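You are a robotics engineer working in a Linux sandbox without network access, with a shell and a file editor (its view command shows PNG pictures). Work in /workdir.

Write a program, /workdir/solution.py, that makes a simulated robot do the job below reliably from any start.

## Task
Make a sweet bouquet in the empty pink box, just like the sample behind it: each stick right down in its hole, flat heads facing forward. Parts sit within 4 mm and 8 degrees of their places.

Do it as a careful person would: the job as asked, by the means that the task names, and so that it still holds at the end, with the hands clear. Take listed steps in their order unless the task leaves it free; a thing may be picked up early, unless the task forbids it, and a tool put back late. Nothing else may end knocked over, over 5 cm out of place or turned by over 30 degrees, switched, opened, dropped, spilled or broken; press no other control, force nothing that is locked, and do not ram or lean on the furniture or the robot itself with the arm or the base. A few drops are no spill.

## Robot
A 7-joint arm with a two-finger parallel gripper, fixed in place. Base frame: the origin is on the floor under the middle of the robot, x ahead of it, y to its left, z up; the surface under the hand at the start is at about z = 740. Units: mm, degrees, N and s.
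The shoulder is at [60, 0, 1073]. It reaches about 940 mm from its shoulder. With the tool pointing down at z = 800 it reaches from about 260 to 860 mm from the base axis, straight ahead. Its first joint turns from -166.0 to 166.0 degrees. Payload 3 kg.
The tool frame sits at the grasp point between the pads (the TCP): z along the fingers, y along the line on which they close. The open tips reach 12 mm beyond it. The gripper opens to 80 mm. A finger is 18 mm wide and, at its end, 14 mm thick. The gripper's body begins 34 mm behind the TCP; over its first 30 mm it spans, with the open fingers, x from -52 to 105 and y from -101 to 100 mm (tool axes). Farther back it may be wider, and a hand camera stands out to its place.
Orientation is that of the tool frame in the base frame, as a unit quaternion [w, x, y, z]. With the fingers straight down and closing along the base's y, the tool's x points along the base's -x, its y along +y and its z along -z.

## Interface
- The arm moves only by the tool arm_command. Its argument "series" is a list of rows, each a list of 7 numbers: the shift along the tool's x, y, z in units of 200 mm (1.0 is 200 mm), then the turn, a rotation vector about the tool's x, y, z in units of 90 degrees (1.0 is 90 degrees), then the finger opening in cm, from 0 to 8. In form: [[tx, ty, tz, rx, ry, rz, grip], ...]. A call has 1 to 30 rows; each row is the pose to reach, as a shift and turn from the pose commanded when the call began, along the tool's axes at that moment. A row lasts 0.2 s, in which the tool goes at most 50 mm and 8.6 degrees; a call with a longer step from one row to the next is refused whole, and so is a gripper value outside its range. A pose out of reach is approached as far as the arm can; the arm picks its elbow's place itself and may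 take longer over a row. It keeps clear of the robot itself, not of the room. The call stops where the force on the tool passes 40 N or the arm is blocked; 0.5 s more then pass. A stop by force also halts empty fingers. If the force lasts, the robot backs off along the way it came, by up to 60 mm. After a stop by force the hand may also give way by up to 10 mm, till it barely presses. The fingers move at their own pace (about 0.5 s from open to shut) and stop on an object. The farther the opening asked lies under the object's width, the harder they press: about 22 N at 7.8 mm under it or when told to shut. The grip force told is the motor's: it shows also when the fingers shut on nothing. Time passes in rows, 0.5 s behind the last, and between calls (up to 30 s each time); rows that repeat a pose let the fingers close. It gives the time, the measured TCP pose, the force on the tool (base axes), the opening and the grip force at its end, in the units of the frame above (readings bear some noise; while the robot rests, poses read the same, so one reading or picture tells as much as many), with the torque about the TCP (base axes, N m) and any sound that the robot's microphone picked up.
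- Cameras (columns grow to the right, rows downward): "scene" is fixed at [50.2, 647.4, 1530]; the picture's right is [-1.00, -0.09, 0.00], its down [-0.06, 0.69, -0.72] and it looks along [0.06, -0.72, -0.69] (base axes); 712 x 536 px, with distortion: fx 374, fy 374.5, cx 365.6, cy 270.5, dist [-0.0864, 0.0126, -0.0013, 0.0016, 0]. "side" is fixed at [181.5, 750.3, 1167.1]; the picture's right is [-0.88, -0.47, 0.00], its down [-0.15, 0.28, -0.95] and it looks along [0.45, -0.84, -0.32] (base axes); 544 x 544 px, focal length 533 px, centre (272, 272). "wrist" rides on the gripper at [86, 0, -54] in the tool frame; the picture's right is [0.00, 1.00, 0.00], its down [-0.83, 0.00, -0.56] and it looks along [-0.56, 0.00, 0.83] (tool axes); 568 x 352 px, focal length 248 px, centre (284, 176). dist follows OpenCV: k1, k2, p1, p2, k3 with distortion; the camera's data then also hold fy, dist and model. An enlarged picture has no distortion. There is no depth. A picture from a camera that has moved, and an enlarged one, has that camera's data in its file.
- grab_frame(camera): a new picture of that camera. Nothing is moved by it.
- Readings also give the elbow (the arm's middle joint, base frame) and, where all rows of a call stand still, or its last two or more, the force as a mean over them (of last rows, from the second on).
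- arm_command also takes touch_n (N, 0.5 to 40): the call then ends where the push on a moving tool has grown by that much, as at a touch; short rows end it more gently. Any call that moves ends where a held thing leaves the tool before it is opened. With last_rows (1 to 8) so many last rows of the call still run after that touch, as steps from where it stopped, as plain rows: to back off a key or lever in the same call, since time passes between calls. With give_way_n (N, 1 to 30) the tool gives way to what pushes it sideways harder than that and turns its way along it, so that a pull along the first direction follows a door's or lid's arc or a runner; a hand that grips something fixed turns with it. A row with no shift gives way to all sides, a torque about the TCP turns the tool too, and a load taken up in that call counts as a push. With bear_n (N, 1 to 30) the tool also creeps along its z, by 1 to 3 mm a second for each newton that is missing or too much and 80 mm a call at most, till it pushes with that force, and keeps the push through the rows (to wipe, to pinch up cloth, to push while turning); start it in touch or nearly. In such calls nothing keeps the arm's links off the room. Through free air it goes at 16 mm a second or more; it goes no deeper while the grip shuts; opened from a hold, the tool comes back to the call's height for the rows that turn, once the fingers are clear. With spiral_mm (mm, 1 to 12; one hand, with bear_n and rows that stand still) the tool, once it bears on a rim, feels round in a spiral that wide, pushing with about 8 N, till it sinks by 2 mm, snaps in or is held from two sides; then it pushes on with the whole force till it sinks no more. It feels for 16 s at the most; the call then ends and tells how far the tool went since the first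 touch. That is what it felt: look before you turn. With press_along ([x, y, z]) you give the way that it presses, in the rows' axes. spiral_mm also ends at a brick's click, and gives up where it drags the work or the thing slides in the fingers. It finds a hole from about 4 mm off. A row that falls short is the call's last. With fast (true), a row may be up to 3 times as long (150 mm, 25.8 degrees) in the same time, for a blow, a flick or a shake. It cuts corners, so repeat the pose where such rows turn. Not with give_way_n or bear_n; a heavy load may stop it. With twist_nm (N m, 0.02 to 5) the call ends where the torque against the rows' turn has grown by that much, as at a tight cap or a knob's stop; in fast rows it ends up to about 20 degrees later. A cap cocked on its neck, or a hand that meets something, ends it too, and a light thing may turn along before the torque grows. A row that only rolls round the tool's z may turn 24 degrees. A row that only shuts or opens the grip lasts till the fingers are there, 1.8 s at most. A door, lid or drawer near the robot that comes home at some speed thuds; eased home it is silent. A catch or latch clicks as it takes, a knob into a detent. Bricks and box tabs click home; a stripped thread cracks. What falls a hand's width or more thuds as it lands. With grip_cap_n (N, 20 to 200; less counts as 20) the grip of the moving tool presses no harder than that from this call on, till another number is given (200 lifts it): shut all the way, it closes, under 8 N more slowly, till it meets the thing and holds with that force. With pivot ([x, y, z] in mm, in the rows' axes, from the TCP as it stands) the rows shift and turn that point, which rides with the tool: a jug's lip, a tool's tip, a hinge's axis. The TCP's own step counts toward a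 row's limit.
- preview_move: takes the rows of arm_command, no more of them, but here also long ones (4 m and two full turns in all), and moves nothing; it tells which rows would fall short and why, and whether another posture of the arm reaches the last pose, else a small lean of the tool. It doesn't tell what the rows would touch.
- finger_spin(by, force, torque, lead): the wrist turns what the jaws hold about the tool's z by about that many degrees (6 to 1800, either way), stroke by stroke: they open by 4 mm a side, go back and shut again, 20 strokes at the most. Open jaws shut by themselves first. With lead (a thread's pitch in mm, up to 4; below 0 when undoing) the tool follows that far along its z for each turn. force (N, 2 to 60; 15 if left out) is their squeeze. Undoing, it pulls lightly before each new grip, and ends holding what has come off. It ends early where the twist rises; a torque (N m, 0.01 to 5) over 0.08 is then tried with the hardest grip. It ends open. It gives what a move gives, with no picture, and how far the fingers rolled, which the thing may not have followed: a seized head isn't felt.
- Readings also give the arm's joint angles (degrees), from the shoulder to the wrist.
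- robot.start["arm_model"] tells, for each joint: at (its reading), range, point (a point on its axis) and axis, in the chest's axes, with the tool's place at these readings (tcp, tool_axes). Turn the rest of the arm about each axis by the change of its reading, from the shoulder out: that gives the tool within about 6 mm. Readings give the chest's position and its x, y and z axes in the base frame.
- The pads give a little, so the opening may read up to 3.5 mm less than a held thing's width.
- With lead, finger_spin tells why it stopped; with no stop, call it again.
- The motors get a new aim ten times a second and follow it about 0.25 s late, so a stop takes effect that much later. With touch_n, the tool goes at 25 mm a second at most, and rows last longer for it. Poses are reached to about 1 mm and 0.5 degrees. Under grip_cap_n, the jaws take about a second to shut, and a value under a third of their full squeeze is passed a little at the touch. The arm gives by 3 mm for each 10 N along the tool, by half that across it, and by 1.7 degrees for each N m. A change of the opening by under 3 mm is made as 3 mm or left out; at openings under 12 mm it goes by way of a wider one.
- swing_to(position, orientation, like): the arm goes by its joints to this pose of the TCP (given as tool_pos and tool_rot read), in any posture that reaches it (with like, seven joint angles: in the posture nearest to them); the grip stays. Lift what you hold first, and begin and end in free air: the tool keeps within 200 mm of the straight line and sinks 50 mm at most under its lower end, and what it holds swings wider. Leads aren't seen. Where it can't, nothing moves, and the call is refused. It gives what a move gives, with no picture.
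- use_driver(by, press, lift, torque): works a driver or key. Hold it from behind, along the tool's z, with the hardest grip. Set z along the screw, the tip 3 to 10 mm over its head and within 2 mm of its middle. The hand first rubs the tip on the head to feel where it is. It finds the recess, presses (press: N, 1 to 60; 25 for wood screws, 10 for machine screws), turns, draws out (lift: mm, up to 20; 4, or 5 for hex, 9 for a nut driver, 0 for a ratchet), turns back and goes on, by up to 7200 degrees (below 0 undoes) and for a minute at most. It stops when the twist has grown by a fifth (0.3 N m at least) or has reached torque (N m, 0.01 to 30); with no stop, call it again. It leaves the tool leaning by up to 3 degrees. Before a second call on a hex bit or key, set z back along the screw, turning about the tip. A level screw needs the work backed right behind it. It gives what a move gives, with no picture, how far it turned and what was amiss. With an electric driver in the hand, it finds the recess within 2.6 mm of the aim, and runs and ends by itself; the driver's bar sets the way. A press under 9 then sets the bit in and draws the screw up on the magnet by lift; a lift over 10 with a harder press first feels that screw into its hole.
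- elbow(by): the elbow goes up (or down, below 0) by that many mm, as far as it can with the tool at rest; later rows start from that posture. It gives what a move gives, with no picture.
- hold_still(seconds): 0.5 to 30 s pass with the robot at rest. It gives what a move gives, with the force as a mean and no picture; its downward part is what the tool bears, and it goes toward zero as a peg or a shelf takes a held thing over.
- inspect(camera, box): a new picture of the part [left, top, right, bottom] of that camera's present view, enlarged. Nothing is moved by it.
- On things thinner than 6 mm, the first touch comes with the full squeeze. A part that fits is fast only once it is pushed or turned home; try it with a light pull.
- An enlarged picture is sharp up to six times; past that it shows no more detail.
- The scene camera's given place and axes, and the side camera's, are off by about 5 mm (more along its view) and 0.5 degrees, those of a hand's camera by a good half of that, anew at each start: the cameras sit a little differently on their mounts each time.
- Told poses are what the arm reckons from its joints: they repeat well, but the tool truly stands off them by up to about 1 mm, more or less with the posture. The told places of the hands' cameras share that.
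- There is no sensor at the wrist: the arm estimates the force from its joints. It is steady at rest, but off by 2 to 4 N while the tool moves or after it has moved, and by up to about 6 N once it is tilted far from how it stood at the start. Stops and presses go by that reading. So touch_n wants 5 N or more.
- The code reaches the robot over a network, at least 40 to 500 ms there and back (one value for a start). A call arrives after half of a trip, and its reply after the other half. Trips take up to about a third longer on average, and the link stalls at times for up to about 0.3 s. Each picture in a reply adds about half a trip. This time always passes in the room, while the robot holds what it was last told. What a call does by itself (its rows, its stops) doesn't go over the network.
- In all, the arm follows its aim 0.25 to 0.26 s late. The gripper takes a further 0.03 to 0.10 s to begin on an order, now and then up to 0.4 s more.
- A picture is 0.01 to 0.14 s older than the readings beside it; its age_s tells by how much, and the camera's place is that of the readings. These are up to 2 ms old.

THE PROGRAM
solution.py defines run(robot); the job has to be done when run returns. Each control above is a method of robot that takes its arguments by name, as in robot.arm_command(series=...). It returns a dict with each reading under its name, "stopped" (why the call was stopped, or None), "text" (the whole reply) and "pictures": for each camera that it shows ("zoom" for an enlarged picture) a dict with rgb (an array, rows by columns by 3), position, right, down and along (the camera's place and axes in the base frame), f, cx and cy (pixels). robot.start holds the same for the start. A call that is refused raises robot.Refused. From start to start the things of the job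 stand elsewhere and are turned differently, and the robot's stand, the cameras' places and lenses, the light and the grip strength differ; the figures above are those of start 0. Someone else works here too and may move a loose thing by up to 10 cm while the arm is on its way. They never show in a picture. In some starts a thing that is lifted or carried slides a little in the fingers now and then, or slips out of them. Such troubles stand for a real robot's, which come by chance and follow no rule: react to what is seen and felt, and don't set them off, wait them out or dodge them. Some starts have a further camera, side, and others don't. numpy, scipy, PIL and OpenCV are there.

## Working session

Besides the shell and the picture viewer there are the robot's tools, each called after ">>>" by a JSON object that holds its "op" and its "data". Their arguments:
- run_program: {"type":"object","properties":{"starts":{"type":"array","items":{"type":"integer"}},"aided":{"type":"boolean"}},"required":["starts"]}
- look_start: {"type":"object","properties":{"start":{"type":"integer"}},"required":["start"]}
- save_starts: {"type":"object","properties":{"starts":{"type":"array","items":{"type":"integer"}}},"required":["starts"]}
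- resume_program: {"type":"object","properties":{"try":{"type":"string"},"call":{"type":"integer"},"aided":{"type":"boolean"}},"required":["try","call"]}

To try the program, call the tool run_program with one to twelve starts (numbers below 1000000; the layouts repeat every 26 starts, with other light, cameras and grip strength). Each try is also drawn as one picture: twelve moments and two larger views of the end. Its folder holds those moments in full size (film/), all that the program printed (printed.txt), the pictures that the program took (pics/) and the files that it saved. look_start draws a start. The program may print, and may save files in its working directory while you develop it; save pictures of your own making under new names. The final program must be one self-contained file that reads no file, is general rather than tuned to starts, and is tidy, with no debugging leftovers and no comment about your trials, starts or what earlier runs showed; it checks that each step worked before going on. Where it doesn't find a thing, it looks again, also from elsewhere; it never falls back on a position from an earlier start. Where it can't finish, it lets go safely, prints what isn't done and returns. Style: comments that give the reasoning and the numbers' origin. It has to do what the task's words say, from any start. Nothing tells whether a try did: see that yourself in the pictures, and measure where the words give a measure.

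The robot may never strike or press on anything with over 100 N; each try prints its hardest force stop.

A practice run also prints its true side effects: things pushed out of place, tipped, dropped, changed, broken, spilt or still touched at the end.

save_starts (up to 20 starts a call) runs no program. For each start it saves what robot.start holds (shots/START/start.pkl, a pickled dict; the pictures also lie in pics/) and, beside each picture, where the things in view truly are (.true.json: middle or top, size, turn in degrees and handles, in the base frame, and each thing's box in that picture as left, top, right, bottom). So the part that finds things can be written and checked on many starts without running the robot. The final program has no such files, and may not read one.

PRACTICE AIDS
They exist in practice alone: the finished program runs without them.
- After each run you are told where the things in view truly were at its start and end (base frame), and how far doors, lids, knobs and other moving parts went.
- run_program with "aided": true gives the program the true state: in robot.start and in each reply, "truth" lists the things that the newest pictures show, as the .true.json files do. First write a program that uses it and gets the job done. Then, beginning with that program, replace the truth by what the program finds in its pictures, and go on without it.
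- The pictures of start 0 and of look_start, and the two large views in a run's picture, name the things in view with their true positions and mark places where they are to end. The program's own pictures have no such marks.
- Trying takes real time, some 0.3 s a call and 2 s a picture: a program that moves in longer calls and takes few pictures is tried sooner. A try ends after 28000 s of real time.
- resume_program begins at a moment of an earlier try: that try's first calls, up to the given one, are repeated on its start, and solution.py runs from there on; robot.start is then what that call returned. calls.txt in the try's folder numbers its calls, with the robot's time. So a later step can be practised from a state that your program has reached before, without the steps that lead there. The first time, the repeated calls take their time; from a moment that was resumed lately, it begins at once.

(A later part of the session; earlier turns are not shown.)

```bash
cd /workdir && cat src/d_view.py src/e_find.py
```

```text
# ---------------------------------------------------------------- pictures

# Colours are told by two log ratios, a = log(red / green) and b = log(green / blue), taken
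# relative to the table's wood, which removes the light's strength and the camera's cast.
# Each entry is the range of a and of b that the stuff shows between gloss and shadow.
SHADES = {
    "wood": (-0.09, 0.09, -0.13, 0.24),
    "red": (0.45, 1.60, -0.44, -0.08),
    "pink": (-0.03, 0.80, -0.72, -0.36),
    "purple": (0.00, 0.50, -1.50, -0.76),
    "blue": (-1.30, -0.27, -1.40, -0.60),
    "green": (-1.40, -0.45, -0.20, 0.80),
    "orange": (0.19, 0.75, -0.06, 1.90),
    "yellow": (-0.35, 0.02, 0.32, 2.20),
    "gold": (-0.35, 0.33, 0.36, 2.20),
    "white": (-0.28, -0.07, -0.45, -0.22),
    "dark": (-0.10, 0.22, -0.36, 0.10),
}
GREY = np.array([-0.19, -0.33])
COLOURS = [colour for colour in SHADES if any(colour in kind.colours for kind in KINDS)]
ALIKE = ({"yellow", "gold"}, {"gold", "orange"}, {"red", "orange"}, {"purple", "pink"})    # in gloss or at rims
# the wrist camera in the tool frame, as told: right, down, along; place
MOUNT = pose(unit([[0, 1, 0], [-0.829, 0, -0.559], [-0.559, 0, 0.829]]).T, [86, 0, -54])


def alike(colour, other):
    return colour == other or {colour, other} in ALIKE


def disc(radius):
    size = 2 * max(1, int(round(radius))) + 1
    return cv2.getStructuringElement(cv2.MORPH_ELLIPSE, (size, size))


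def widened(mask, radius):
    return np.uint8(cv2.distanceTransform(np.uint8(mask == 0), cv2.DIST_L2, 5) <= radius)


def fill_hull(mask, pixels):
    hull = cv2.convexHull(np.clip(pixels, -3000, 3000).round().astype(np.int32))
    cv2.fillConvexPoly(mask, hull, 1)


class Camera:
    """What is learnt about the wrist camera in this start."""

    def __init__(self):
        self.error = np.eye(4)      # its true pose in the frame of its told pose
        self.calibrated = False
        self.wood = None            # a, b and log brightness of the table


class View:
    def __init__(self, picture, camera, opening, load=None):
        self.camera, self.rgb, self.f = camera, picture["rgb"], picture["f"]
        axes = np.array([picture["right"], picture["down"], picture["along"]]).T
        self.told = pose(Rotation.from_matrix(axes).as_matrix(), picture["position"])
        self.tool = self.told @ inverse(MOUNT)
        self.centre = np.array([picture["cx"], picture["cy"]]) - 0.5     # pixels count from 0
        self.size = np.array(self.rgb.shape[1::-1])
        self.hidden = np.zeros(self.rgb.shape[:2], np.uint8)
        for box, side in itertools.product(FINGER, (-1, 1)):
            corners = (box_points([box], 99) + opening / 2 * EY) * (1, side, 1)
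            fill_hull(self.hidden, self.project(carry(self.tool, corners)))
        self.fingers = self.hidden.copy()
        if load:
            kind = load.sweet.kind
            for part in (1.2 * kind.head, lattice([-4, 4], [-4, 4], [0, -kind.reach - 3])):
                fill_hull(self.hidden, self.project(carry(self.tool @ load.grip, part)))
        self.log = np.log(cv2.GaussianBlur(self.rgb.astype(np.float32), (0, 0), 0.8) + 8)
        red, green, blue = np.moveaxis(self.log, -1, 0)
        tone = np.dstack([red - green, green - blue, self.log.max(-1)])
        # wood is the commonest warm colour; only its brightness changes between pictures
        middle, spread = ((0.27, 0.45), (0.15, 0.2)) if camera.wood is None else (camera.wood[:2], 0.08)
        woody = (np.abs(tone[..., :2] - middle) < spread).all(-1)
        if camera.wood is None:
            camera.wood = np.median(tone[woody], 0) if woody.any() else np.array([*middle, 5.0])
        light = np.median(tone[woody, 2]) if woody.mean() > 0.05 else camera.wood[2]
        self.tone = tone - np.array([*camera.wood[:2], light], np.float32)
        self.masks = {}

    @property
    def pose(self):
        return self.told @ self.camera.error

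    @property
    def eye(self):
        return self.pose[:3, 3]

    def project(self, points, place=None):
        place = self.pose if place is None else place
        local = (points - place[:3, 3]) @ place[:3, :3]
        return self.centre + self.f * local[..., :2] / np.maximum(local[..., 2:], 1)

    def scale(self, points):
        """Pixels for each mm at these points."""
        return self.f / np.maximum((points - self.eye) @ self.pose[:3, 2], 1)

    def rays(self, pixels):
        flat = (pixels - self.centre) / self.f
        return unit(np.concatenate([flat, np.ones_like(flat[..., :1])], -1) @ self.pose[:3, :3].T)

    def sample(self, image, pixels, outside=0):
        """Values of an image between its pixels; takes any shape of pixel array."""
        flat = pixels.reshape(-1, 2)
        padded = np.resize(flat, (-(-len(flat) // 1024) or 1, 1024, 2)).astype(np.float32)
        values = cv2.remap(np.asarray(image, np.float32), padded, None, cv2.INTER_LINEAR,
                           borderValue=(outside,) * 4)
        return values.reshape(-1, *image.shape[2:])[:len(flat)].reshape(pixels.shape[:-1] + image.shape[2:])

    def across(self, image, pixels, normals, reach):
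        """Profiles of an image across a line, in half pixels, and their places."""
        offsets = np.arange(-np.ceil(2 * reach), np.ceil(2 * reach) + 1) / 2
        return self.sample(image, pixels[:, None] + offsets[:, None] * normals[:, None]), offsets

    def frames(self, point, margin=0.0):
        """Whether a point lies in the picture, or within `margin` mm of it."""
        ahead = (point - self.eye) @ self.pose[:3, 2] > 30
        return ahead and (np.abs(self.project(point) - self.size / 2) < self.size / 2 + margin * self.scale(point)).all()

    def shows(self, pixels):
        """Whether pixels lie in the picture and are not hidden by the hand."""
        return self.sample(self.hidden, pixels, outside=1) < 0.01

    def mask(self, shade):
        if shade not in self.masks:
            a, b, light = np.moveaxis(self.tone, -1, 0)
            a0, a1, b0, b1 = SHADES[shade]
            found = (a > a0) & (a < a1) & (b > b0) & (b < b1)
            if shade == "gold":         # a star's facet may mirror the lamp and turn pale
                found |= (a < -0.1) & (b > -0.1) & (light > 0.25)
            elif shade == "orange":     # a star's shaded facets lie just above this line
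                found &= b < 0.2 + 2.5 * a
            elif shade == "pink":       # pale pink lies near grey; pale red just above it
                found &= b < GREY[1] - 0.2 * (a - GREY[0])
            elif shade == "wood":       # the grain of both woods runs along this line
                found &= (light > -0.8) & (b > 1.45 * a - 0.11)
            elif shade == "white":
                found &= light > -0.25
            elif shade == "dark":
                found &= (light < -0.1) & (b < 1.45 * a - 0.11)
            self.masks[shade] = found.astype(np.uint8)
        return self.masks[shade]

    def any_of(self, shades):
        return np.max([self.mask(shade) for shade in shades], 0)

    def patch(self, colour, scale):
        """A colour's mask with the gaps closed that gloss and a wrapper's print leave. Of a
        lying bow only the knot is pink; its hollow loops are whatever is dim beside that."""
        key = colour, min(int({"orange": 6, "ribbon": 4}.get(colour, 1.5) * scale) + 1, 40)
        if key not in self.masks:
            if colour == "ribbon":
                dim = widened(self.mask("pink"), 24 * scale) > self.any_of(("wood", "white"))
                found = self.mask("pink") | dim & (self.tone[..., 2] < -0.2)
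            else:
                found = self.mask(colour)
            self.masks[key] = 1 - widened(1 - widened(found, key[1]), key[1])
        return self.masks[key]


def plan_view(views, shades, cells):
    """For points on a level: in how many views each shows one of the shades, and is seen at all."""
    hits, seen = np.zeros(cells.shape[:-1]), np.zeros(cells.shape[:-1])
    for view in views:
        pixels = view.project(cells)
        shown = view.shows(pixels)
        hits += shown * view.sample(view.any_of(shades), pixels)
        seen += shown
    return hits, seen


def level_grid(centre, half, step, z):
    axis = np.arange(-half, half + step / 2, step)
    y, x = np.meshgrid(centre[1] + axis, centre[0] + axis, indexing="ij")
    return np.dstack([x, y, np.full_like(x, z)])


# ---------------------------------------------------------------- finding the table and the blocks

class Table:
    """The table top as far as it has been seen. A wall may stand at any edge but the one
    toward the robot, and whatever else hides the wood for good counts as a tall pillar."""

    STEP, HALF = 5.0, 1300.0
    PILLAR_HEIGHT = 310.0       # the instruction card is the tallest thing about

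    def __init__(self, views, z):
        self.z = z
        self.cells = level_grid((0, 0), self.HALF, self.STEP, z)
        self.hits, self.seen = plan_view(views, ["wood"], self.cells)
        wood = cv2.morphologyEx((self.hits > 0.6 * self.seen).astype(np.uint8), cv2.MORPH_OPEN, disc(4))
        self.found = wood.sum() * self.STEP ** 2 > 300 ** 2
        if not self.found:
            return
        parts, count = ndimage.label(cv2.dilate(wood, disc(12)))
        wood &= parts == np.argmax(ndimage.sum(wood, parts, range(count + 1)))
        # the true rim of the wood, not that of the pictures, lines up with the table's axes
        rim = (cv2.dilate(wood, disc(1)) > wood) & (cv2.erode(np.uint8(self.seen > 0), disc(6)) > 0)
        rim = self.cells[rim] + np.random.default_rng(0).uniform(-2.5, 2.5, (rim.sum(), 3))

        def sharpness(yaw):
            along = rim @ turn(yaw * EZ)[:, :2] + 2 * self.HALF
            return sum((np.bincount((column / 6).astype(int)) ** 2).sum() for column in along.T)

        self.axes = turn(max(np.arange(0, 90, 0.5), key=sharpness) * EZ)
        along = self.cells[wood > 0] @ self.axes[:, :2]
        self.edges, self.walls = [], []
        for axis, side in itertools.product((0, 1), (-1, 1)):
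            # the outermost 100 cells are left out: a strip of 500 by 5 mm
            edge = (side * self.axes[:, axis], np.sort(side * along[:, axis])[-100] + self.STEP)
            self.edges.append(edge)
            if edge[1] > 0:
                self.walls.append(edge)
        self.set_pillars([])

    def inside(self, points):
        """Distance from the nearest edge, below zero off the table."""
        return np.min([offset - points @ normal for normal, offset in self.edges], 0)

    def set_pillars(self, holders):
        """Patches under 60 mm across are sweets or their shadows, and are known better, as
        the blocks are. Wood that is not joined to the rest is a picture on the card."""
        free = cv2.morphologyEx(np.uint8(self.hits > 0.2 * self.seen + 0.3), cv2.MORPH_OPEN, disc(2))
        for holder in holders:
            free |= holder.distance(self.cells + (holder.pose[2, 3] - self.z) * EZ) < 20
        parts, count = ndimage.label(free)
        covered = (parts != np.argmax(ndimage.sum(free, parts, range(count + 1)))) & (self.inside(self.cells) > -25)
        self.pillars = cv2.morphologyEx(covered.astype(np.uint8), cv2.MORPH_OPEN, disc(6))
        self.to_pillar = self.STEP * (ndimage.distance_transform_edt(1 - self.pillars)
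                                      - ndimage.distance_transform_edt(self.pillars))

    def pillar_distance(self, points):
        index = (points[..., 1::-1].reshape(-1, 2).T + self.HALF) / self.STEP
        return ndimage.map_coordinates(self.to_pillar, index, order=1, mode="nearest").reshape(points.shape[:-1])

    def distance(self, points):
        """Distance from the walls and the pillars."""
        above = points[..., 2] - self.z - self.PILLAR_HEIGHT
        nearest = box_distance(np.stack([self.pillar_distance(points), above], -1))
        for normal, offset in self.walls:
            nearest = np.minimum(nearest, offset - points @ normal)
        return nearest


def search_holder(holder, views, top):
    """Likely poses of a block, the best first: its top shows its shade, the band round it
    does not. Sweets may hide either, so they count for neither."""
    step, band = 3.0, 5
    cells = level_grid(np.mean([view.tool[:2, 3] for view in views], 0), 810, step, top)
    hits, seen = plan_view(views, [holder.shade], cells)
    seen = seen - plan_view(views, COLOURS, cells)[0]
    evidence = ((2 * hits - seen) / np.maximum(seen, 1)).astype(np.float32)
    inner = tuple(int(n) // 2 * 2 + 1 for n in holder.size[:2] / step)
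    outer = tuple(n + 2 * band for n in inner)
    middle = (len(cells) - 1) / 2
    best, best_yaw = np.full(evidence.shape, -9.0), np.zeros(evidence.shape)
    for yaw in range(0, 180, 3):
        warp = cv2.getRotationMatrix2D((middle, middle), yaw, 1)
        upright = cv2.warpAffine(evidence, warp, evidence.shape)
        within, around = (cv2.boxFilter(upright, -1, size, normalize=False) for size in (inner, outer))
        score = within / np.prod(inner) - (around - within) / (np.prod(outer) - np.prod(inner))
        score = cv2.warpAffine(score, warp, evidence.shape, flags=cv2.INTER_LINEAR | cv2.WARP_INVERSE_MAP)
        best_yaw[score > best] = yaw
        best = np.maximum(best, score)
    found = []
    while best.max() > 0.8 and len(found) < 5:      # a clean block scores 2
        at = np.unravel_index(best.argmax(), best.shape)
        found.append(pose(turn(best_yaw[at] * EZ), cells[at]))
        best[np.linalg.norm(cells - cells[at], axis=-1) < 110] = -9
    return found


def hole_contrast(holder, place, views):
    """For each hole, how much darker it looks than the top round it (log of the ratio)."""
    mouths = carry(place, holder.holes[:, :3, 3])[:, None]
    circle = ring(1, 1, 12)[:, [0, 2, 1]]
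    total, count = np.zeros(len(mouths)), np.zeros(len(mouths))
    for view in views:
        inner, outer = (view.project(mouths + radius * circle) for radius in (3, 9))
        shown = view.shows(outer).all(1)
        light = view.tone[..., 2]
        total += shown * (np.median(view.sample(light, outer), 1) - view.sample(light, inner).mean(1))
        count += shown
    return total / np.maximum(count, 1)


def snap_to_holes(holder, place, views, reach=21):
    """The pose near `place`, or turned half round, at which the holes look darkest."""
    shifts = lattice(span(-reach, reach, 1.5), span(-reach, reach, 1.5), [0])
    starts = place @ pose(turn(np.r_[-6:7:2, 174:187:2][:, None] * EZ))
    mouths = carry(starts, holder.holes[:, :3, 3])[:, None] + shifts[:, None]
    score = np.zeros(mouths.shape[:2])
    for view in views:
        if view.frames(place[:3, 3]):
            scale, light = view.scale(place[:3, 3]), view.tone[..., 2]
            spot = cv2.GaussianBlur(light, (0, 0), 7 * scale) - cv2.GaussianBlur(light, (0, 0), 2.5 * scale)
            spot *= widened(view.hidden | view.any_of(COLOURS), 6 * scale) == 0
            score += view.sample(np.clip(spot, 0, 0.15), view.project(mouths)).mean(-1)
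    start, shift = np.unravel_index(score.argmax(), score.shape)
    return shifted(starts[start], shifts[shift])


def slope(profiles):
    return ndimage.gaussian_filter1d(profiles, 1.5, axis=1, order=1, mode="nearest")


def peaks(scores, offsets):
    """The place of each row's highest value, between the samples, and that value."""
    best = scores[:, 1:-1].argmax(1) + 1
    a, b, c = (scores[np.arange(len(scores)), best + k] for k in (-1, 0, 1))
    between = np.clip(0.25 * (c - a) / np.maximum(2 * b - a - c, 1e-9), -0.5, 0.5)
    return offsets[best] + between, np.where((b >= a) & (b >= c), b, 0)


def normals_of(view, points, tangents, outward):
    """Normals in the picture of a line through the points, on the side of `outward`."""
    pixels = view.project(points)
    normals = unit((view.project(points + tangents) - pixels)[:, ::-1] * [1, -1])
    return normals * np.sign((normals * (view.project(points + outward) - pixels)).sum(1, keepdims=True))


def holder_edges(holder, view, reach, holes):
    """Finds the rims of the top and of the holes within `reach` mm of where they are
    expected. Gives the model's points, the pixels found, the rims' normals there and which
    belong to holes, and then the number of points that are in view."""
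    points, outward = holder.outline()
    if holder.shade == "dark":      # a dark top has no rim to see against its own dark side
        away = (outward * (carry(inverse(holder.pose), view.eye) - points)).sum(1) < 0
        points, outward = points[away], outward[away]
    spokes = np.tile(ring(1, 1, 20)[:, [0, 2, 1]], (len(holes), 1))
    is_hole = np.arange(len(points) + len(spokes)) >= len(points)
    points = np.r_[points, np.repeat(holder.holes[holes, :3, 3], 20, 0) + MOUTH_RADIUS * spokes]
    outward = np.r_[outward, spokes] @ holder.pose[:3, :3].T
    places = carry(holder.pose, points)
    pixels, normals = view.project(places), normals_of(view, places, np.cross(outward, EZ), outward)
    scale = min(view.scale(holder.pose[:3, 3]), 10)
    # blue tells white from wood best, and green the two woods
    light, offsets = view.across(view.rgb[..., 2 if holder.shade == "white" else 1], pixels, normals,
                                 reach * scale + 1)
    rise = slope(light) / (light.mean(1, keepdims=True) + 8)
    rise[~is_hole] *= -1 if holder.shade == "white" else 1
    rise[is_hole] *= np.abs(offsets) < 1.8 * scale + 0.5        # not as far as the bore
    shift, strength = peaks(rise, offsets)
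    sweets = view.any_of(COLOURS) > (holder.shade == "white") * view.mask("pink")     # pink stripes
    clear = view.across(1.0 - (sweets | view.hidden), pixels, normals, offsets[-1] + 1)[0].min(1) > 0.5
    good = clear & (strength > 0.012)
    return (points[good], (pixels + shift[:, None] * normals)[good], normals[good], is_hole[good]), clear.sum()


def fit_holder(holder, views, reaches=(4, 2, 1.5), free=None, calibrate=False):
    """Refines a block's pose by its rims, and with `calibrate` its height and the camera's
    mount too. Gives the share of the rims in view that then lie within 0.6 mm."""
    camera, share = views[0].camera, 0.0
    for reach in reaches:
        holes = [] if reach > 4 else range(len(holder.holes)) if free is None else free
        found, counts = zip(*[holder_edges(holder, view, reach, list(holes)) for view in views])
        if sum(len(edges[0]) for edges in found) < 25:
            return 0.0

        def moved(x):
            place = holder.pose @ pose(turn(x[2] * EZ), (x[0], x[1], x[5] if calibrate else 0))
            return place, camera.error @ pose(turn(x[9:]), x[6:9]) if calibrate else camera.error

        def misses(x):
            """x[3] and x[4] take up what blur adds to the top and to the holes all round."""
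            place, error = moved(x)
            return np.concatenate([
                (((view.project(carry(place, points), view.told @ error) - pixels) * normals).sum(1)
                 + np.where(is_hole, x[4], x[3])) / view.scale(place[:3, 3])
                for view, (points, pixels, normals, is_hole) in zip(views, found)])

        weights = np.array([0.01, 0.01, 0.01, 1, 1, 0.1, 0.02, 0.02, 0.02, 0.1, 0.1, 0.1])[:12 if calibrate else 5]
        fit = least_squares(lambda x: np.r_[misses(x), weights * x], 0 * weights, loss="cauchy", f_scale=reach / 5)
        share = (np.abs(misses(fit.x)) < 0.6).sum() / sum(counts)
        holder.pose, camera.error = moved(fit.x)
    return share
```

```bash
cd /workdir && cat src/f_sweets.py src/g_room.py
```

```text
# ---------------------------------------------------------------- finding the sweets

def blind_spots(view, sweet, others, holders):
    """Where a view tells nothing of a sweet: what lies before it, and what looks like it."""
    blind = view.hidden.copy()
    middle = sweet.pose[:3, 3]
    for other in others:
        nearer = np.linalg.norm(other.pose[:3, 3] - view.eye) < np.linalg.norm(middle - view.eye)
        if other is not sweet and (nearer or alike(other.colour, sweet.colour)):
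            fill_hull(blind, view.project(carry(other.pose, other.kind.head)))
    for holder in holders:
        if holder.may_hide(middle, view.eye):
            fill_hull(blind, view.project(holder.corners()))
        elif sweet.colour == "pink":
            blind |= stripes(view, holder)
        if sweet.shade() == "ribbon" and holder.shade == "dark":
            block = np.zeros_like(blind)
            fill_hull(block, view.project(holder.corners()))
            blind |= block > widened(view.mask("pink"), 3 * view.scale(middle))
    return cv2.dilate(blind, disc(2))


def stripes(view, holder):
    """The pink sides of a bouquet box in a view."""
    block, top = np.zeros((2,) + view.hidden.shape, np.uint8)
    if holder.shade == "white":
        fill_hull(block, view.project(holder.corners()))
        fill_hull(top, view.project(holder.corners()[4:]))
    return np.uint8(block > top)


def colour_share(sweet, views, blinds=None):
    """The share of the head that shows its colour, and how many views' worth of it is seen."""
    points = carry(sweet.pose, 0.75 * sweet.kind.head)
    hits = seen = 0
    for view, blind in zip(views, blinds or [view.hidden for view in views]):
        if view.frames(sweet.pose[:3, 3], 20):
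            pixels = view.project(points)
            clear = view.sample(blind, pixels, outside=1) < 0.5
            seen += clear.mean()
            hits += (clear * view.sample(view.patch(sweet.shade(), view.scale(sweet.pose[:3, 3])), pixels)).mean()
    return hits / max(seen, 0.01), seen


def head_outline(view, sweet):
    """Points of the head that make its outline in a view, and the outward normals there."""
    hulls = []
    for part in sweet.kind.parts:
        pixels = view.project(carry(sweet.pose, part))
        order = cv2.convexHull(pixels.astype(np.float32), returnPoints=False)[:, 0]
        order = np.append(order, order[0])
        sides = np.diff(pixels[order], axis=0)
        hulls.append((part[order], pixels[order[1:]], unit(sides[:, ::-1] * [1, -1]), sides))
    found = []
    for points, _, normals, sides in hulls:
        lengths = np.r_[0, np.cumsum(np.linalg.norm(sides, axis=1))]
        along = np.linspace(0, lengths[-1], 80 // (len(hulls) + 1), endpoint=False)
        points = np.stack([np.interp(along, lengths, column) for column in points.T], 1)
        normals = normals[np.clip(np.searchsorted(lengths, along, "right") - 1, 0, len(normals) - 1)]
        beyond = view.project(carry(sweet.pose, points)) + 2 * normals
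        outer = np.all([((beyond[:, None] - ends) * out).sum(-1).max(1) > 0 for _, ends, out, _ in hulls], 0)
        found.append((points[outer], normals[outer]))
    return [np.vstack(column) for column in zip(*found)]


def last_of(profiles, offsets):
    """Where profiles best fit a step from one down to nothing, and whether they do."""
    sums = np.cumsum(profiles - 0.5, axis=1)
    last = sums.argmax(1)
    return offsets[last] + (offsets[1] - offsets[0]) / 2, (sums.max(1) > 0.4) & (sums.max(1) > sums[:, -1] + 0.4)


def head_edges(view, sweet, blind, reach):
    """The sharpest steps of colour near the head's outline that have none of its colour just
    beyond them. The colour itself may end up to 3 mm sooner, where the rim is glossy."""
    points, normals = head_outline(view, sweet)
    pixels = view.project(carry(sweet.pose, points))
    scale = view.scale(sweet.pose[:3, 3])
    band = int(2 * max(3 * scale, 2))
    own, offsets = view.across(view.patch(sweet.shade(), scale), pixels, normals, reach * scale + 1 + band / 2)
    steps = np.linalg.norm(slope(view.across(view.log, pixels, normals, offsets[-1])[0]), axis=-1)
    sums = np.cumsum(own, axis=1) / band
    within, beyond = sums[:, band:-band] - sums[:, :-2 * band], sums[:, 2 * band:] - sums[:, band:-band]
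    scores = np.sqrt(steps[:, band:-band]) * (0.3 + np.minimum(within, 0.4)) * np.minimum(1.2 - beyond, 1)
    shift, strength = peaks(scores, offsets[band:-band])
    found = pixels + shift[:, None] * normals
    clear = view.sample(blind, pixels, outside=1) < 0.5
    good = clear & (strength > 0.07) & (view.sample(blind, found, outside=1) < 0.5)
    return points[good], found[good], normals[good], clear.sum()


def stick_edges(view, sweet, blind, reach):
    """Points on the stick's middle line: between two edges that face each other at the
    stick's width. The last is the tip, with its normal along the stick, if that is seen."""
    kind = sweet.kind
    end = kind.reach - (HOLE_DEPTH + 4 if sweet.holder else -reach - 5)
    heights = -np.arange(kind.neck + 3, max(end, kind.neck + 4), 1.0)
    places = carry(sweet.pose, heights[:, None] * EZ)
    pixels, scale = view.project(places), view.scale(places)
    along = view.project(places - sweet.pose[:3, 2]) - pixels
    normals = unit(along[:, ::-1] * [1, -1])
    blue, offsets = view.across(view.log[..., 2], pixels, normals, (reach + 4) * scale.max())
    rise = slope(ndimage.uniform_filter1d(blue, 3, axis=0))
    rows, columns = np.indices(rise.shape)
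    half = 2 * np.maximum(0.9 * STICK_RADIUS * scale, 1.3)[:, None]
    left, right = (ndimage.map_coordinates(rise, [rows, columns + side * half], order=1) for side in (-1, 1))
    paired = (np.abs(left - right) - np.abs(left + right)) * (np.abs(offsets) < reach * scale[:, None] + 1)
    shift, strength = peaks(ndimage.uniform_filter1d(paired, 5, axis=0), offsets)
    cover = blind.copy()
    fill_hull(cover, view.project(carry(sweet.pose, 1.1 * kind.head)))
    clear = (view.sample(cover, pixels, outside=1) < 0.5) & (np.linalg.norm(along, axis=1) > 0.3 * scale)
    body = clear & (heights > 3 - kind.reach) & (rows[:, 0] % 3 == 0)
    good = body & (strength > 0.02)
    found = [heights[good, None] * EZ, (pixels + shift[:, None] * normals)[good], normals[good]]
    near = heights < reach + 8 - kind.reach
    if not sweet.holder and good.sum() >= 3 and clear[near].all():
        line = paired[near][:, np.abs(offsets - np.median(shift[good][-6:])) < 1.1].max(1)
        (height,), (sure,) = last_of(np.clip(line / np.median(strength[good][-6:]), 0, 1)[None], heights[near])
        if sure:
            tip = kind.tip, view.project(carry(sweet.pose, height * EZ)), unit(along[-1])
            found = [np.vstack([column] + 4 * [row]) for column, row in zip(found, tip)]
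    return (*found, body.sum())


def fit_sweet(sweet, views, blinds, anchor, leeway, reaches=(6, 4, 2.5, 2)):
    """Fits a sweet to its outlines. It is expected within `leeway` (three in mm, three in
    degrees) of its present pose, along and about the axes of the frame `anchor`. Gives the
    shares of the head's outline and of the stick that are found where they should be."""
    start, x = inverse(anchor) @ sweet.pose, np.zeros(7)
    leeway = np.r_[leeway, 0.5]         # the last: by how many pixels a colour may spread
    near = list(zip(views, blinds))

    def placed(x):
        return anchor @ pose(turn(x[3:6]), x[:3]) @ start

    def misses(x, found, spread):
        place = placed(x)
        return np.concatenate([[]] + [
            (((view.project(carry(place, points)) - pixels) * normals).sum(1) + spread) / view.scale(place[:3, 3])
            for (view, _), (points, pixels, normals, _) in zip(near, found)])

    for reach in reaches:
        heads = [head_edges(view, sweet, blind, reach) for view, blind in near]
        sticks = [stick_edges(view, sweet, blind, reach) for view, blind in near]

        def cost(x):
            """Outlines share their faults, so each point counts as if it were good to 2 mm."""
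            off = np.r_[misses(x, heads, x[6]), misses(x, sticks, 0)] / (reach / 4)
            return np.r_[np.sign(off) * np.sqrt(np.log1p(off ** 2)) * reach / 8, x / leeway]

        x = least_squares(cost, x, max_nfev=15).x
        sweet.pose = placed(x)
    return [(np.abs(misses(x, found, spread)) < 1.3).sum() / max(sum(edges[3] for edges in found), 1)
            for found, spread in ((heads, x[6]), (sticks, 0))]


def search_sample(sample, views, top, box):
    """The sample's sweets hide its top, so it is found by them: as the pose near the box
    that has the most heads over its holes, at the height of whichever kind. A head is a
    patch of its own size; a larger patch of that colour counts for nothing."""
    step, half, border = 5.0, 700.0, 28
    maps = []
    for kind in KINDS:
        cells = level_grid(box.pose[:3, 3], half, step, top + kind.reach - HOLE_DEPTH)
        shares = [hits / (seen + 1) for hits, seen in (plan_view(views, [colour], cells) for colour in kind.colours)]
        maps.append(np.max([ndimage.gaussian_filter(share, 1.2) - ndimage.gaussian_filter(share, 7)
                            for share in shares], 0).astype(np.float32))
    inner, best = len(cells) - 2 * border, (0, None)
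    for yaw in range(0, 360, 4):
        sample.pose, score = pose(turn(yaw * EZ)), 0
        for hole in range(len(sample.holes)):
            index = [border + np.rint(sample.seat(hole, kind)[:2, 3] / step).astype(int) for kind in KINDS]
            score = score + np.max([image[y:y + inner, x:x + inner] for image, (x, y) in zip(maps, index)], 0)
        if score.max() > best[0]:
            row, column = np.unravel_index(score.argmax(), score.shape)
            best = (score.max(), shifted(sample.pose, (*cells[border + row, border + column, :2], top)))
    sample.pose = best[1] if best[0] > 3 else None      # a clear head counts about 0.5


def stray_heads(views, known, holders, table):
    """Places where several views agree on a patch of colour that no known thing explains.
    Gives colours and places, the surest first."""
    found = []
    for colour in COLOURS:
        patches = []
        for view in views:
            explained = view.hidden.copy()
            for sweet in known:
                if alike(sweet.colour, colour):
                    fill_hull(explained, view.project(carry(sweet.pose, 1.25 * sweet.kind.head)))
            for holder in holders * (colour == "pink"):
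                explained |= cv2.dilate(stripes(view, holder), disc(2))
            scale = view.f / (view.eye[2] - table.z)
            patch = np.uint8(view.patch(colour, scale) > explained)
            patches.append(cv2.morphologyEx(patch, cv2.MORPH_OPEN, disc(3 * scale)))
        cores = [cv2.GaussianBlur(patch.astype(np.float32), (0, 0), 7 * view.f / (view.eye[2] - table.z))
                 for patch, view in zip(patches, views)]
        for patch, view in zip(patches, views):
            rays = view.rays(cv2.connectedComponentsWithStats(patch)[3][1:])
            for ray in rays[rays[:, 2] < -0.4]:
                places = view.eye + ((table.z + np.arange(4, 190, 2) - view.eye[2]) / ray[2])[:, None] * ray
                votes, seen = np.sum([(other.sample(core, other.project(places)), other.shows(other.project(places)))
                                      for other, core in zip(views, cores)], 0)
                room = np.min([table.inside(places), table.pillar_distance(places) + 10,
                               REACH - np.linalg.norm(places[:, :2], axis=1)]
                              + [holder.distance(places) - 2 for holder in holders], 0)
                score = (votes - 0.2 * seen) * (room > 0)
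                if score.max() > 0.7:       # two clear views give about 1.2
                    found.append((score.max(), colour, places[score.argmax()]))
    return [entry[1:] for entry in sorted(found, key=lambda entry: -entry[0])]


def stick_direction(kind, middle, views, table):
    """The way from a head's middle along which the views show a thin white line."""
    azimuth, slant = np.radians(lattice(np.arange(0, 360, 3), np.arange(-84, 45, 4))).T
    ways = np.c_[np.cos(slant) * np.cos(azimuth), np.cos(slant) * np.sin(azimuth), np.sin(slant)]
    ways = ways[middle[2] + kind.reach * ways[:, 2] > table.z - 6]
    points = middle + ways[:, None] * np.linspace(kind.neck + 6, kind.reach - 3, 12)[:, None]
    hits = seen = 0
    for view in views:
        if view.frames(middle, 30):
            scale = view.scale(middle)
            lines = cv2.morphologyEx(-view.tone[..., 1], cv2.MORPH_TOPHAT, disc(4 * scale + 1))
            lines = cv2.GaussianBlur(np.clip(lines * 5, 0, 1) * (1 - view.any_of(COLOURS)), (0, 0), 1.5 * scale)
            pixels = view.project(points)
            shown = view.shows(pixels)
            hits, seen = hits + shown * view.sample(lines, pixels), seen + shown
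    return ways[np.sqrt(hits / (seen + 0.5)).sum(1).argmax()]


# ---------------------------------------------------------------- keeping clear

FAR = 25.0          # more room than this counts for nothing
NEED = 2.0          # room at the work: about 1 mm each for the arm and for what it has seen
FINGER_POINTS, PALM_POINTS = box_points(FINGER, 99), box_points(PALM, 45)
LAST_LINK = np.array([0, 0, -1.0]) * np.array([[140], [175], [210], [245]])


class Obstacles:
    """What the arm has to keep clear of. Rooms are in mm, for stacks of poses. Fingertips
    may come 2 mm nearer to a level top than to anything else, since its height is known
    best; the rest of the hand stays 3 mm farther off, the arm's links by their thickness."""

    def __init__(self, model, table, holders, sweets):
        self.model, self.table, self.holders = model, table, holders
        rims = [carry(holder.pose, holder.outline(4)[0]) for holder in holders]
        self.balls = np.vstack([[0, 0, 0, 0]] + [sweet.body() for sweet in sweets]
                               + [np.c_[rim, np.zeros(len(rim))] for rim in rims])
        self.tree = cKDTree(self.balls[:, :3])

    def to_solids(self, points):
        """Distance from the table, the walls, the pillars and the blocks."""
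        room = np.minimum(points[..., 2] - self.table.z, self.table.distance(points))
        for holder in self.holders:
            near = np.abs(points - holder.pose[:3, 3]).max(-1) < 240
            near &= points[..., 2] < holder.pose[2, 3] + 4 * FAR
            room[near] = np.minimum(room[near], holder.distance(points[near]))
        return room

    def to_balls(self, points, limit=FAR):
        distance, index = self.tree.query(points, distance_upper_bound=limit + STICK_RADIUS)
        return np.minimum(distance - self.balls[index % len(self.balls), 3], limit)

    def to_all(self, points, limit=FAR):
        return np.minimum(self.to_solids(points), self.to_balls(points, limit))

    def hand_room(self, tools, openings):
        openings = np.broadcast_to(openings, len(tools))
        finger = FINGER_POINTS + openings[:, None, None] / 2 * EY
        fingers = carry(tools, np.concatenate([finger, finger * (1, -1, 1)], 1))
        room = np.minimum(self.to_solids(fingers).min(1) + 2, self.to_solids(carry(tools, PALM_POINTS)).min(1) - 3)
        return np.minimum(room, hand_to_balls(tools, openings, self.balls))

    def arm_room(self, tools):
        """The links as balls; -1 also where the pose is within 4 degrees of a joint's limit."""
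        q, slack = self.model.posture(tools)
        _, points, axes = self.model.forward(q)
        elbow, wrist = points[:, 3], points[:, 5]
        links = np.stack([wrist + 45 * axes[:, 5], wrist - 45 * axes[:, 5]]
                         + [wrist + s * (elbow - wrist) for s in (0.25, 0.5, 0.75, 1)], 1)
        room = np.minimum(self.to_all(links, 80 + FAR).min(1) - 80,
                          self.to_all(carry(tools, LAST_LINK), 56 + FAR).min(1) - 56)
        return np.where(slack > 4, room, -1), q

    def sweet_room(self, kind, places):
        return (self.to_all(carry(places, kind.body[:, :3])) - kind.body[:, 3]).min(1)

    def in_sight(self, target, eyes):
        """Whether the lines from a target to the eyes are free, but for the first 35 mm."""
        lines = target + unit(eyes - target)[:, None] * np.arange(35, 260, 8)[:, None]
        return self.to_all(lines).min(1) > 6


def hand_to_balls(tools, openings, balls):
    room = np.full(len(tools), FAR)
    low, high = tools[:, :3, 3].min(0) - 200, tools[:, :3, 3].max(0) + 200
    balls = balls[((balls[:, :3] > low) & (balls[:, :3] < high)).all(1)]
    local = carry(inverse(tools), balls[:, :3])
    which, ball = np.nonzero(((local > PALM[:, 0].min(0) - FAR) & (local < (106 + FAR, 105 + FAR, 12 + FAR))).all(-1))
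    local = local[which, ball]
    from_pad = np.c_[local[:, 0], np.abs(local[:, 1]) - openings[which] / 2, local[:, 2]]
    for points, boxes, margin in ((from_pad, FINGER, 0), (local, PALM, 3)):
        for box in boxes:
            distance = box_distance(np.abs(points - box.mean(0)) - (box[1] - box[0]) / 2)
            np.minimum.at(room, which, distance - balls[ball, 3] - margin)
    return room


class Load:
    """A sweet in the hand, with its pose in the tool frame."""

    def __init__(self, sweet, grip):
        self.sweet, self.grip = sweet, grip


def stations_above(tool):
    """A pose and poses higher up, also nearer to the base and more upright, as reach and
    walls may ask for."""
    inward = -unit(tool[:3, 3] * (1, 1, 0))
    lean, _ = lean_and_yaw(tool[:3, :3])
    found = [tool]
    for height, (way, share) in itertools.product((930, 1000, 1080, 1150), ((0, 0), (70, 0.3), (180, 0.7))):
        if height > tool[2, 3] - way / 3:
            place = (*(tool[:3, 3] + way * inward)[:2], max(height, tool[2, 3]))
            found.append(pose(turn(-share * lean) @ tool[:3, :3], place))
    return np.array(found)


def find_way(arm, obstacles, start, goal, opening, load=None):
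    """The shortest clear way from pose to pose, over a station above each end. Gives the
    poses to go to, one after the other, or None."""
    def rooms(tools):
        room, q = obstacles.arm_room(tools)
        room = np.minimum(room, obstacles.hand_room(tools, opening))
        if load:
            room = np.minimum(room, obstacles.sweet_room(load.sweet.kind, tools @ load.grip))
        return room, q

    ends = np.array([start, goal])
    at_ends = np.minimum(rooms(ends)[0] - 1, NEED)

    def clear(tools):
        """The room asked for grows to 12 mm away from the ends, where the arm goes faster."""
        room, q = rooms(tools)
        moved = np.linalg.norm(carry(tools, 100 * np.eye(3))[:, None] - carry(ends, 100 * np.eye(3)), axis=-1).max(-1)
        return room >= np.minimum((at_ends + 0.12 * moved).min(1), 12), q

    checked = {}

    def leg_clear(a, b):
        key = a.tobytes() + b.tobytes()
        if key not in checked:
            good, q = clear(arm.path(a, b, step=10, degrees=3.5))
            checked[key] = good.all() and np.abs(np.diff(q, axis=0)).max() < 25
        return checked[key]

    def length(way):
        return sum(np.linalg.norm((b - a)[:3, 3]) + 30 * np.any(a != b) for a, b in zip(way, way[1:]))

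    outs, ins = ([tools[0], *tools[1:][clear(tools[1:])[0]]] if len(tools) > 1 else tools
                 for tools in map(stations_above, ends))
    for way in sorted(([start, a, b, goal] for a in outs for b in ins), key=length):
        legs = [(a, b) for a, b in zip(way, way[1:]) if np.any(a != b)]
        if all(leg_clear(*leg) for leg in legs[:1] + legs[:0:-1]):
            return [b for _, b in legs]
    return None


def view_poses(arm, obstacles, target, distance, wanted, opening):
    """Tool poses from which the camera looks at a target, as nearly as can be from the
    wanted direction; the best first. The target lies 6 degrees off the picture's middle,
    away from the fingers."""
    aside = unit(np.cross(wanted, (0.3, 0.9, 0.1)))
    offs = [(0, 0)] + list(itertools.product((14, 28, 42), range(0, 360, 45)))
    ways = np.array([turn(about * wanted) @ turn(off * aside) @ wanted for off, about in offs])
    ways = ways[ways[:, 2] > 0.55]
    rolls = pose(turn(np.arange(0, 360, 20)[:, None] * EZ) @ turn(-6 * EX))
    tools = (frame_of(-ways, (0.3, 0.9, 0), target + distance * ways)[:, None] @ rolls @ inverse(MOUNT)).reshape(-1, 4, 4)
    cost = np.repeat(angle_between(ways, wanted) + 25 * ~obstacles.in_sight(target, target + distance * ways), len(rolls))
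    lean = angle_between(tools[:, :3, 2], -EZ)
    room, q = obstacles.arm_room(tools)
    cost += 0.5 * np.maximum(lean - 30, 0) + 0.06 * np.abs(q - arm.joints()).max(1)
    good = (lean < 55) & (np.minimum(room, obstacles.hand_room(tools, opening)) > 15)
    return tools[good][np.argsort(cost[good])]
```

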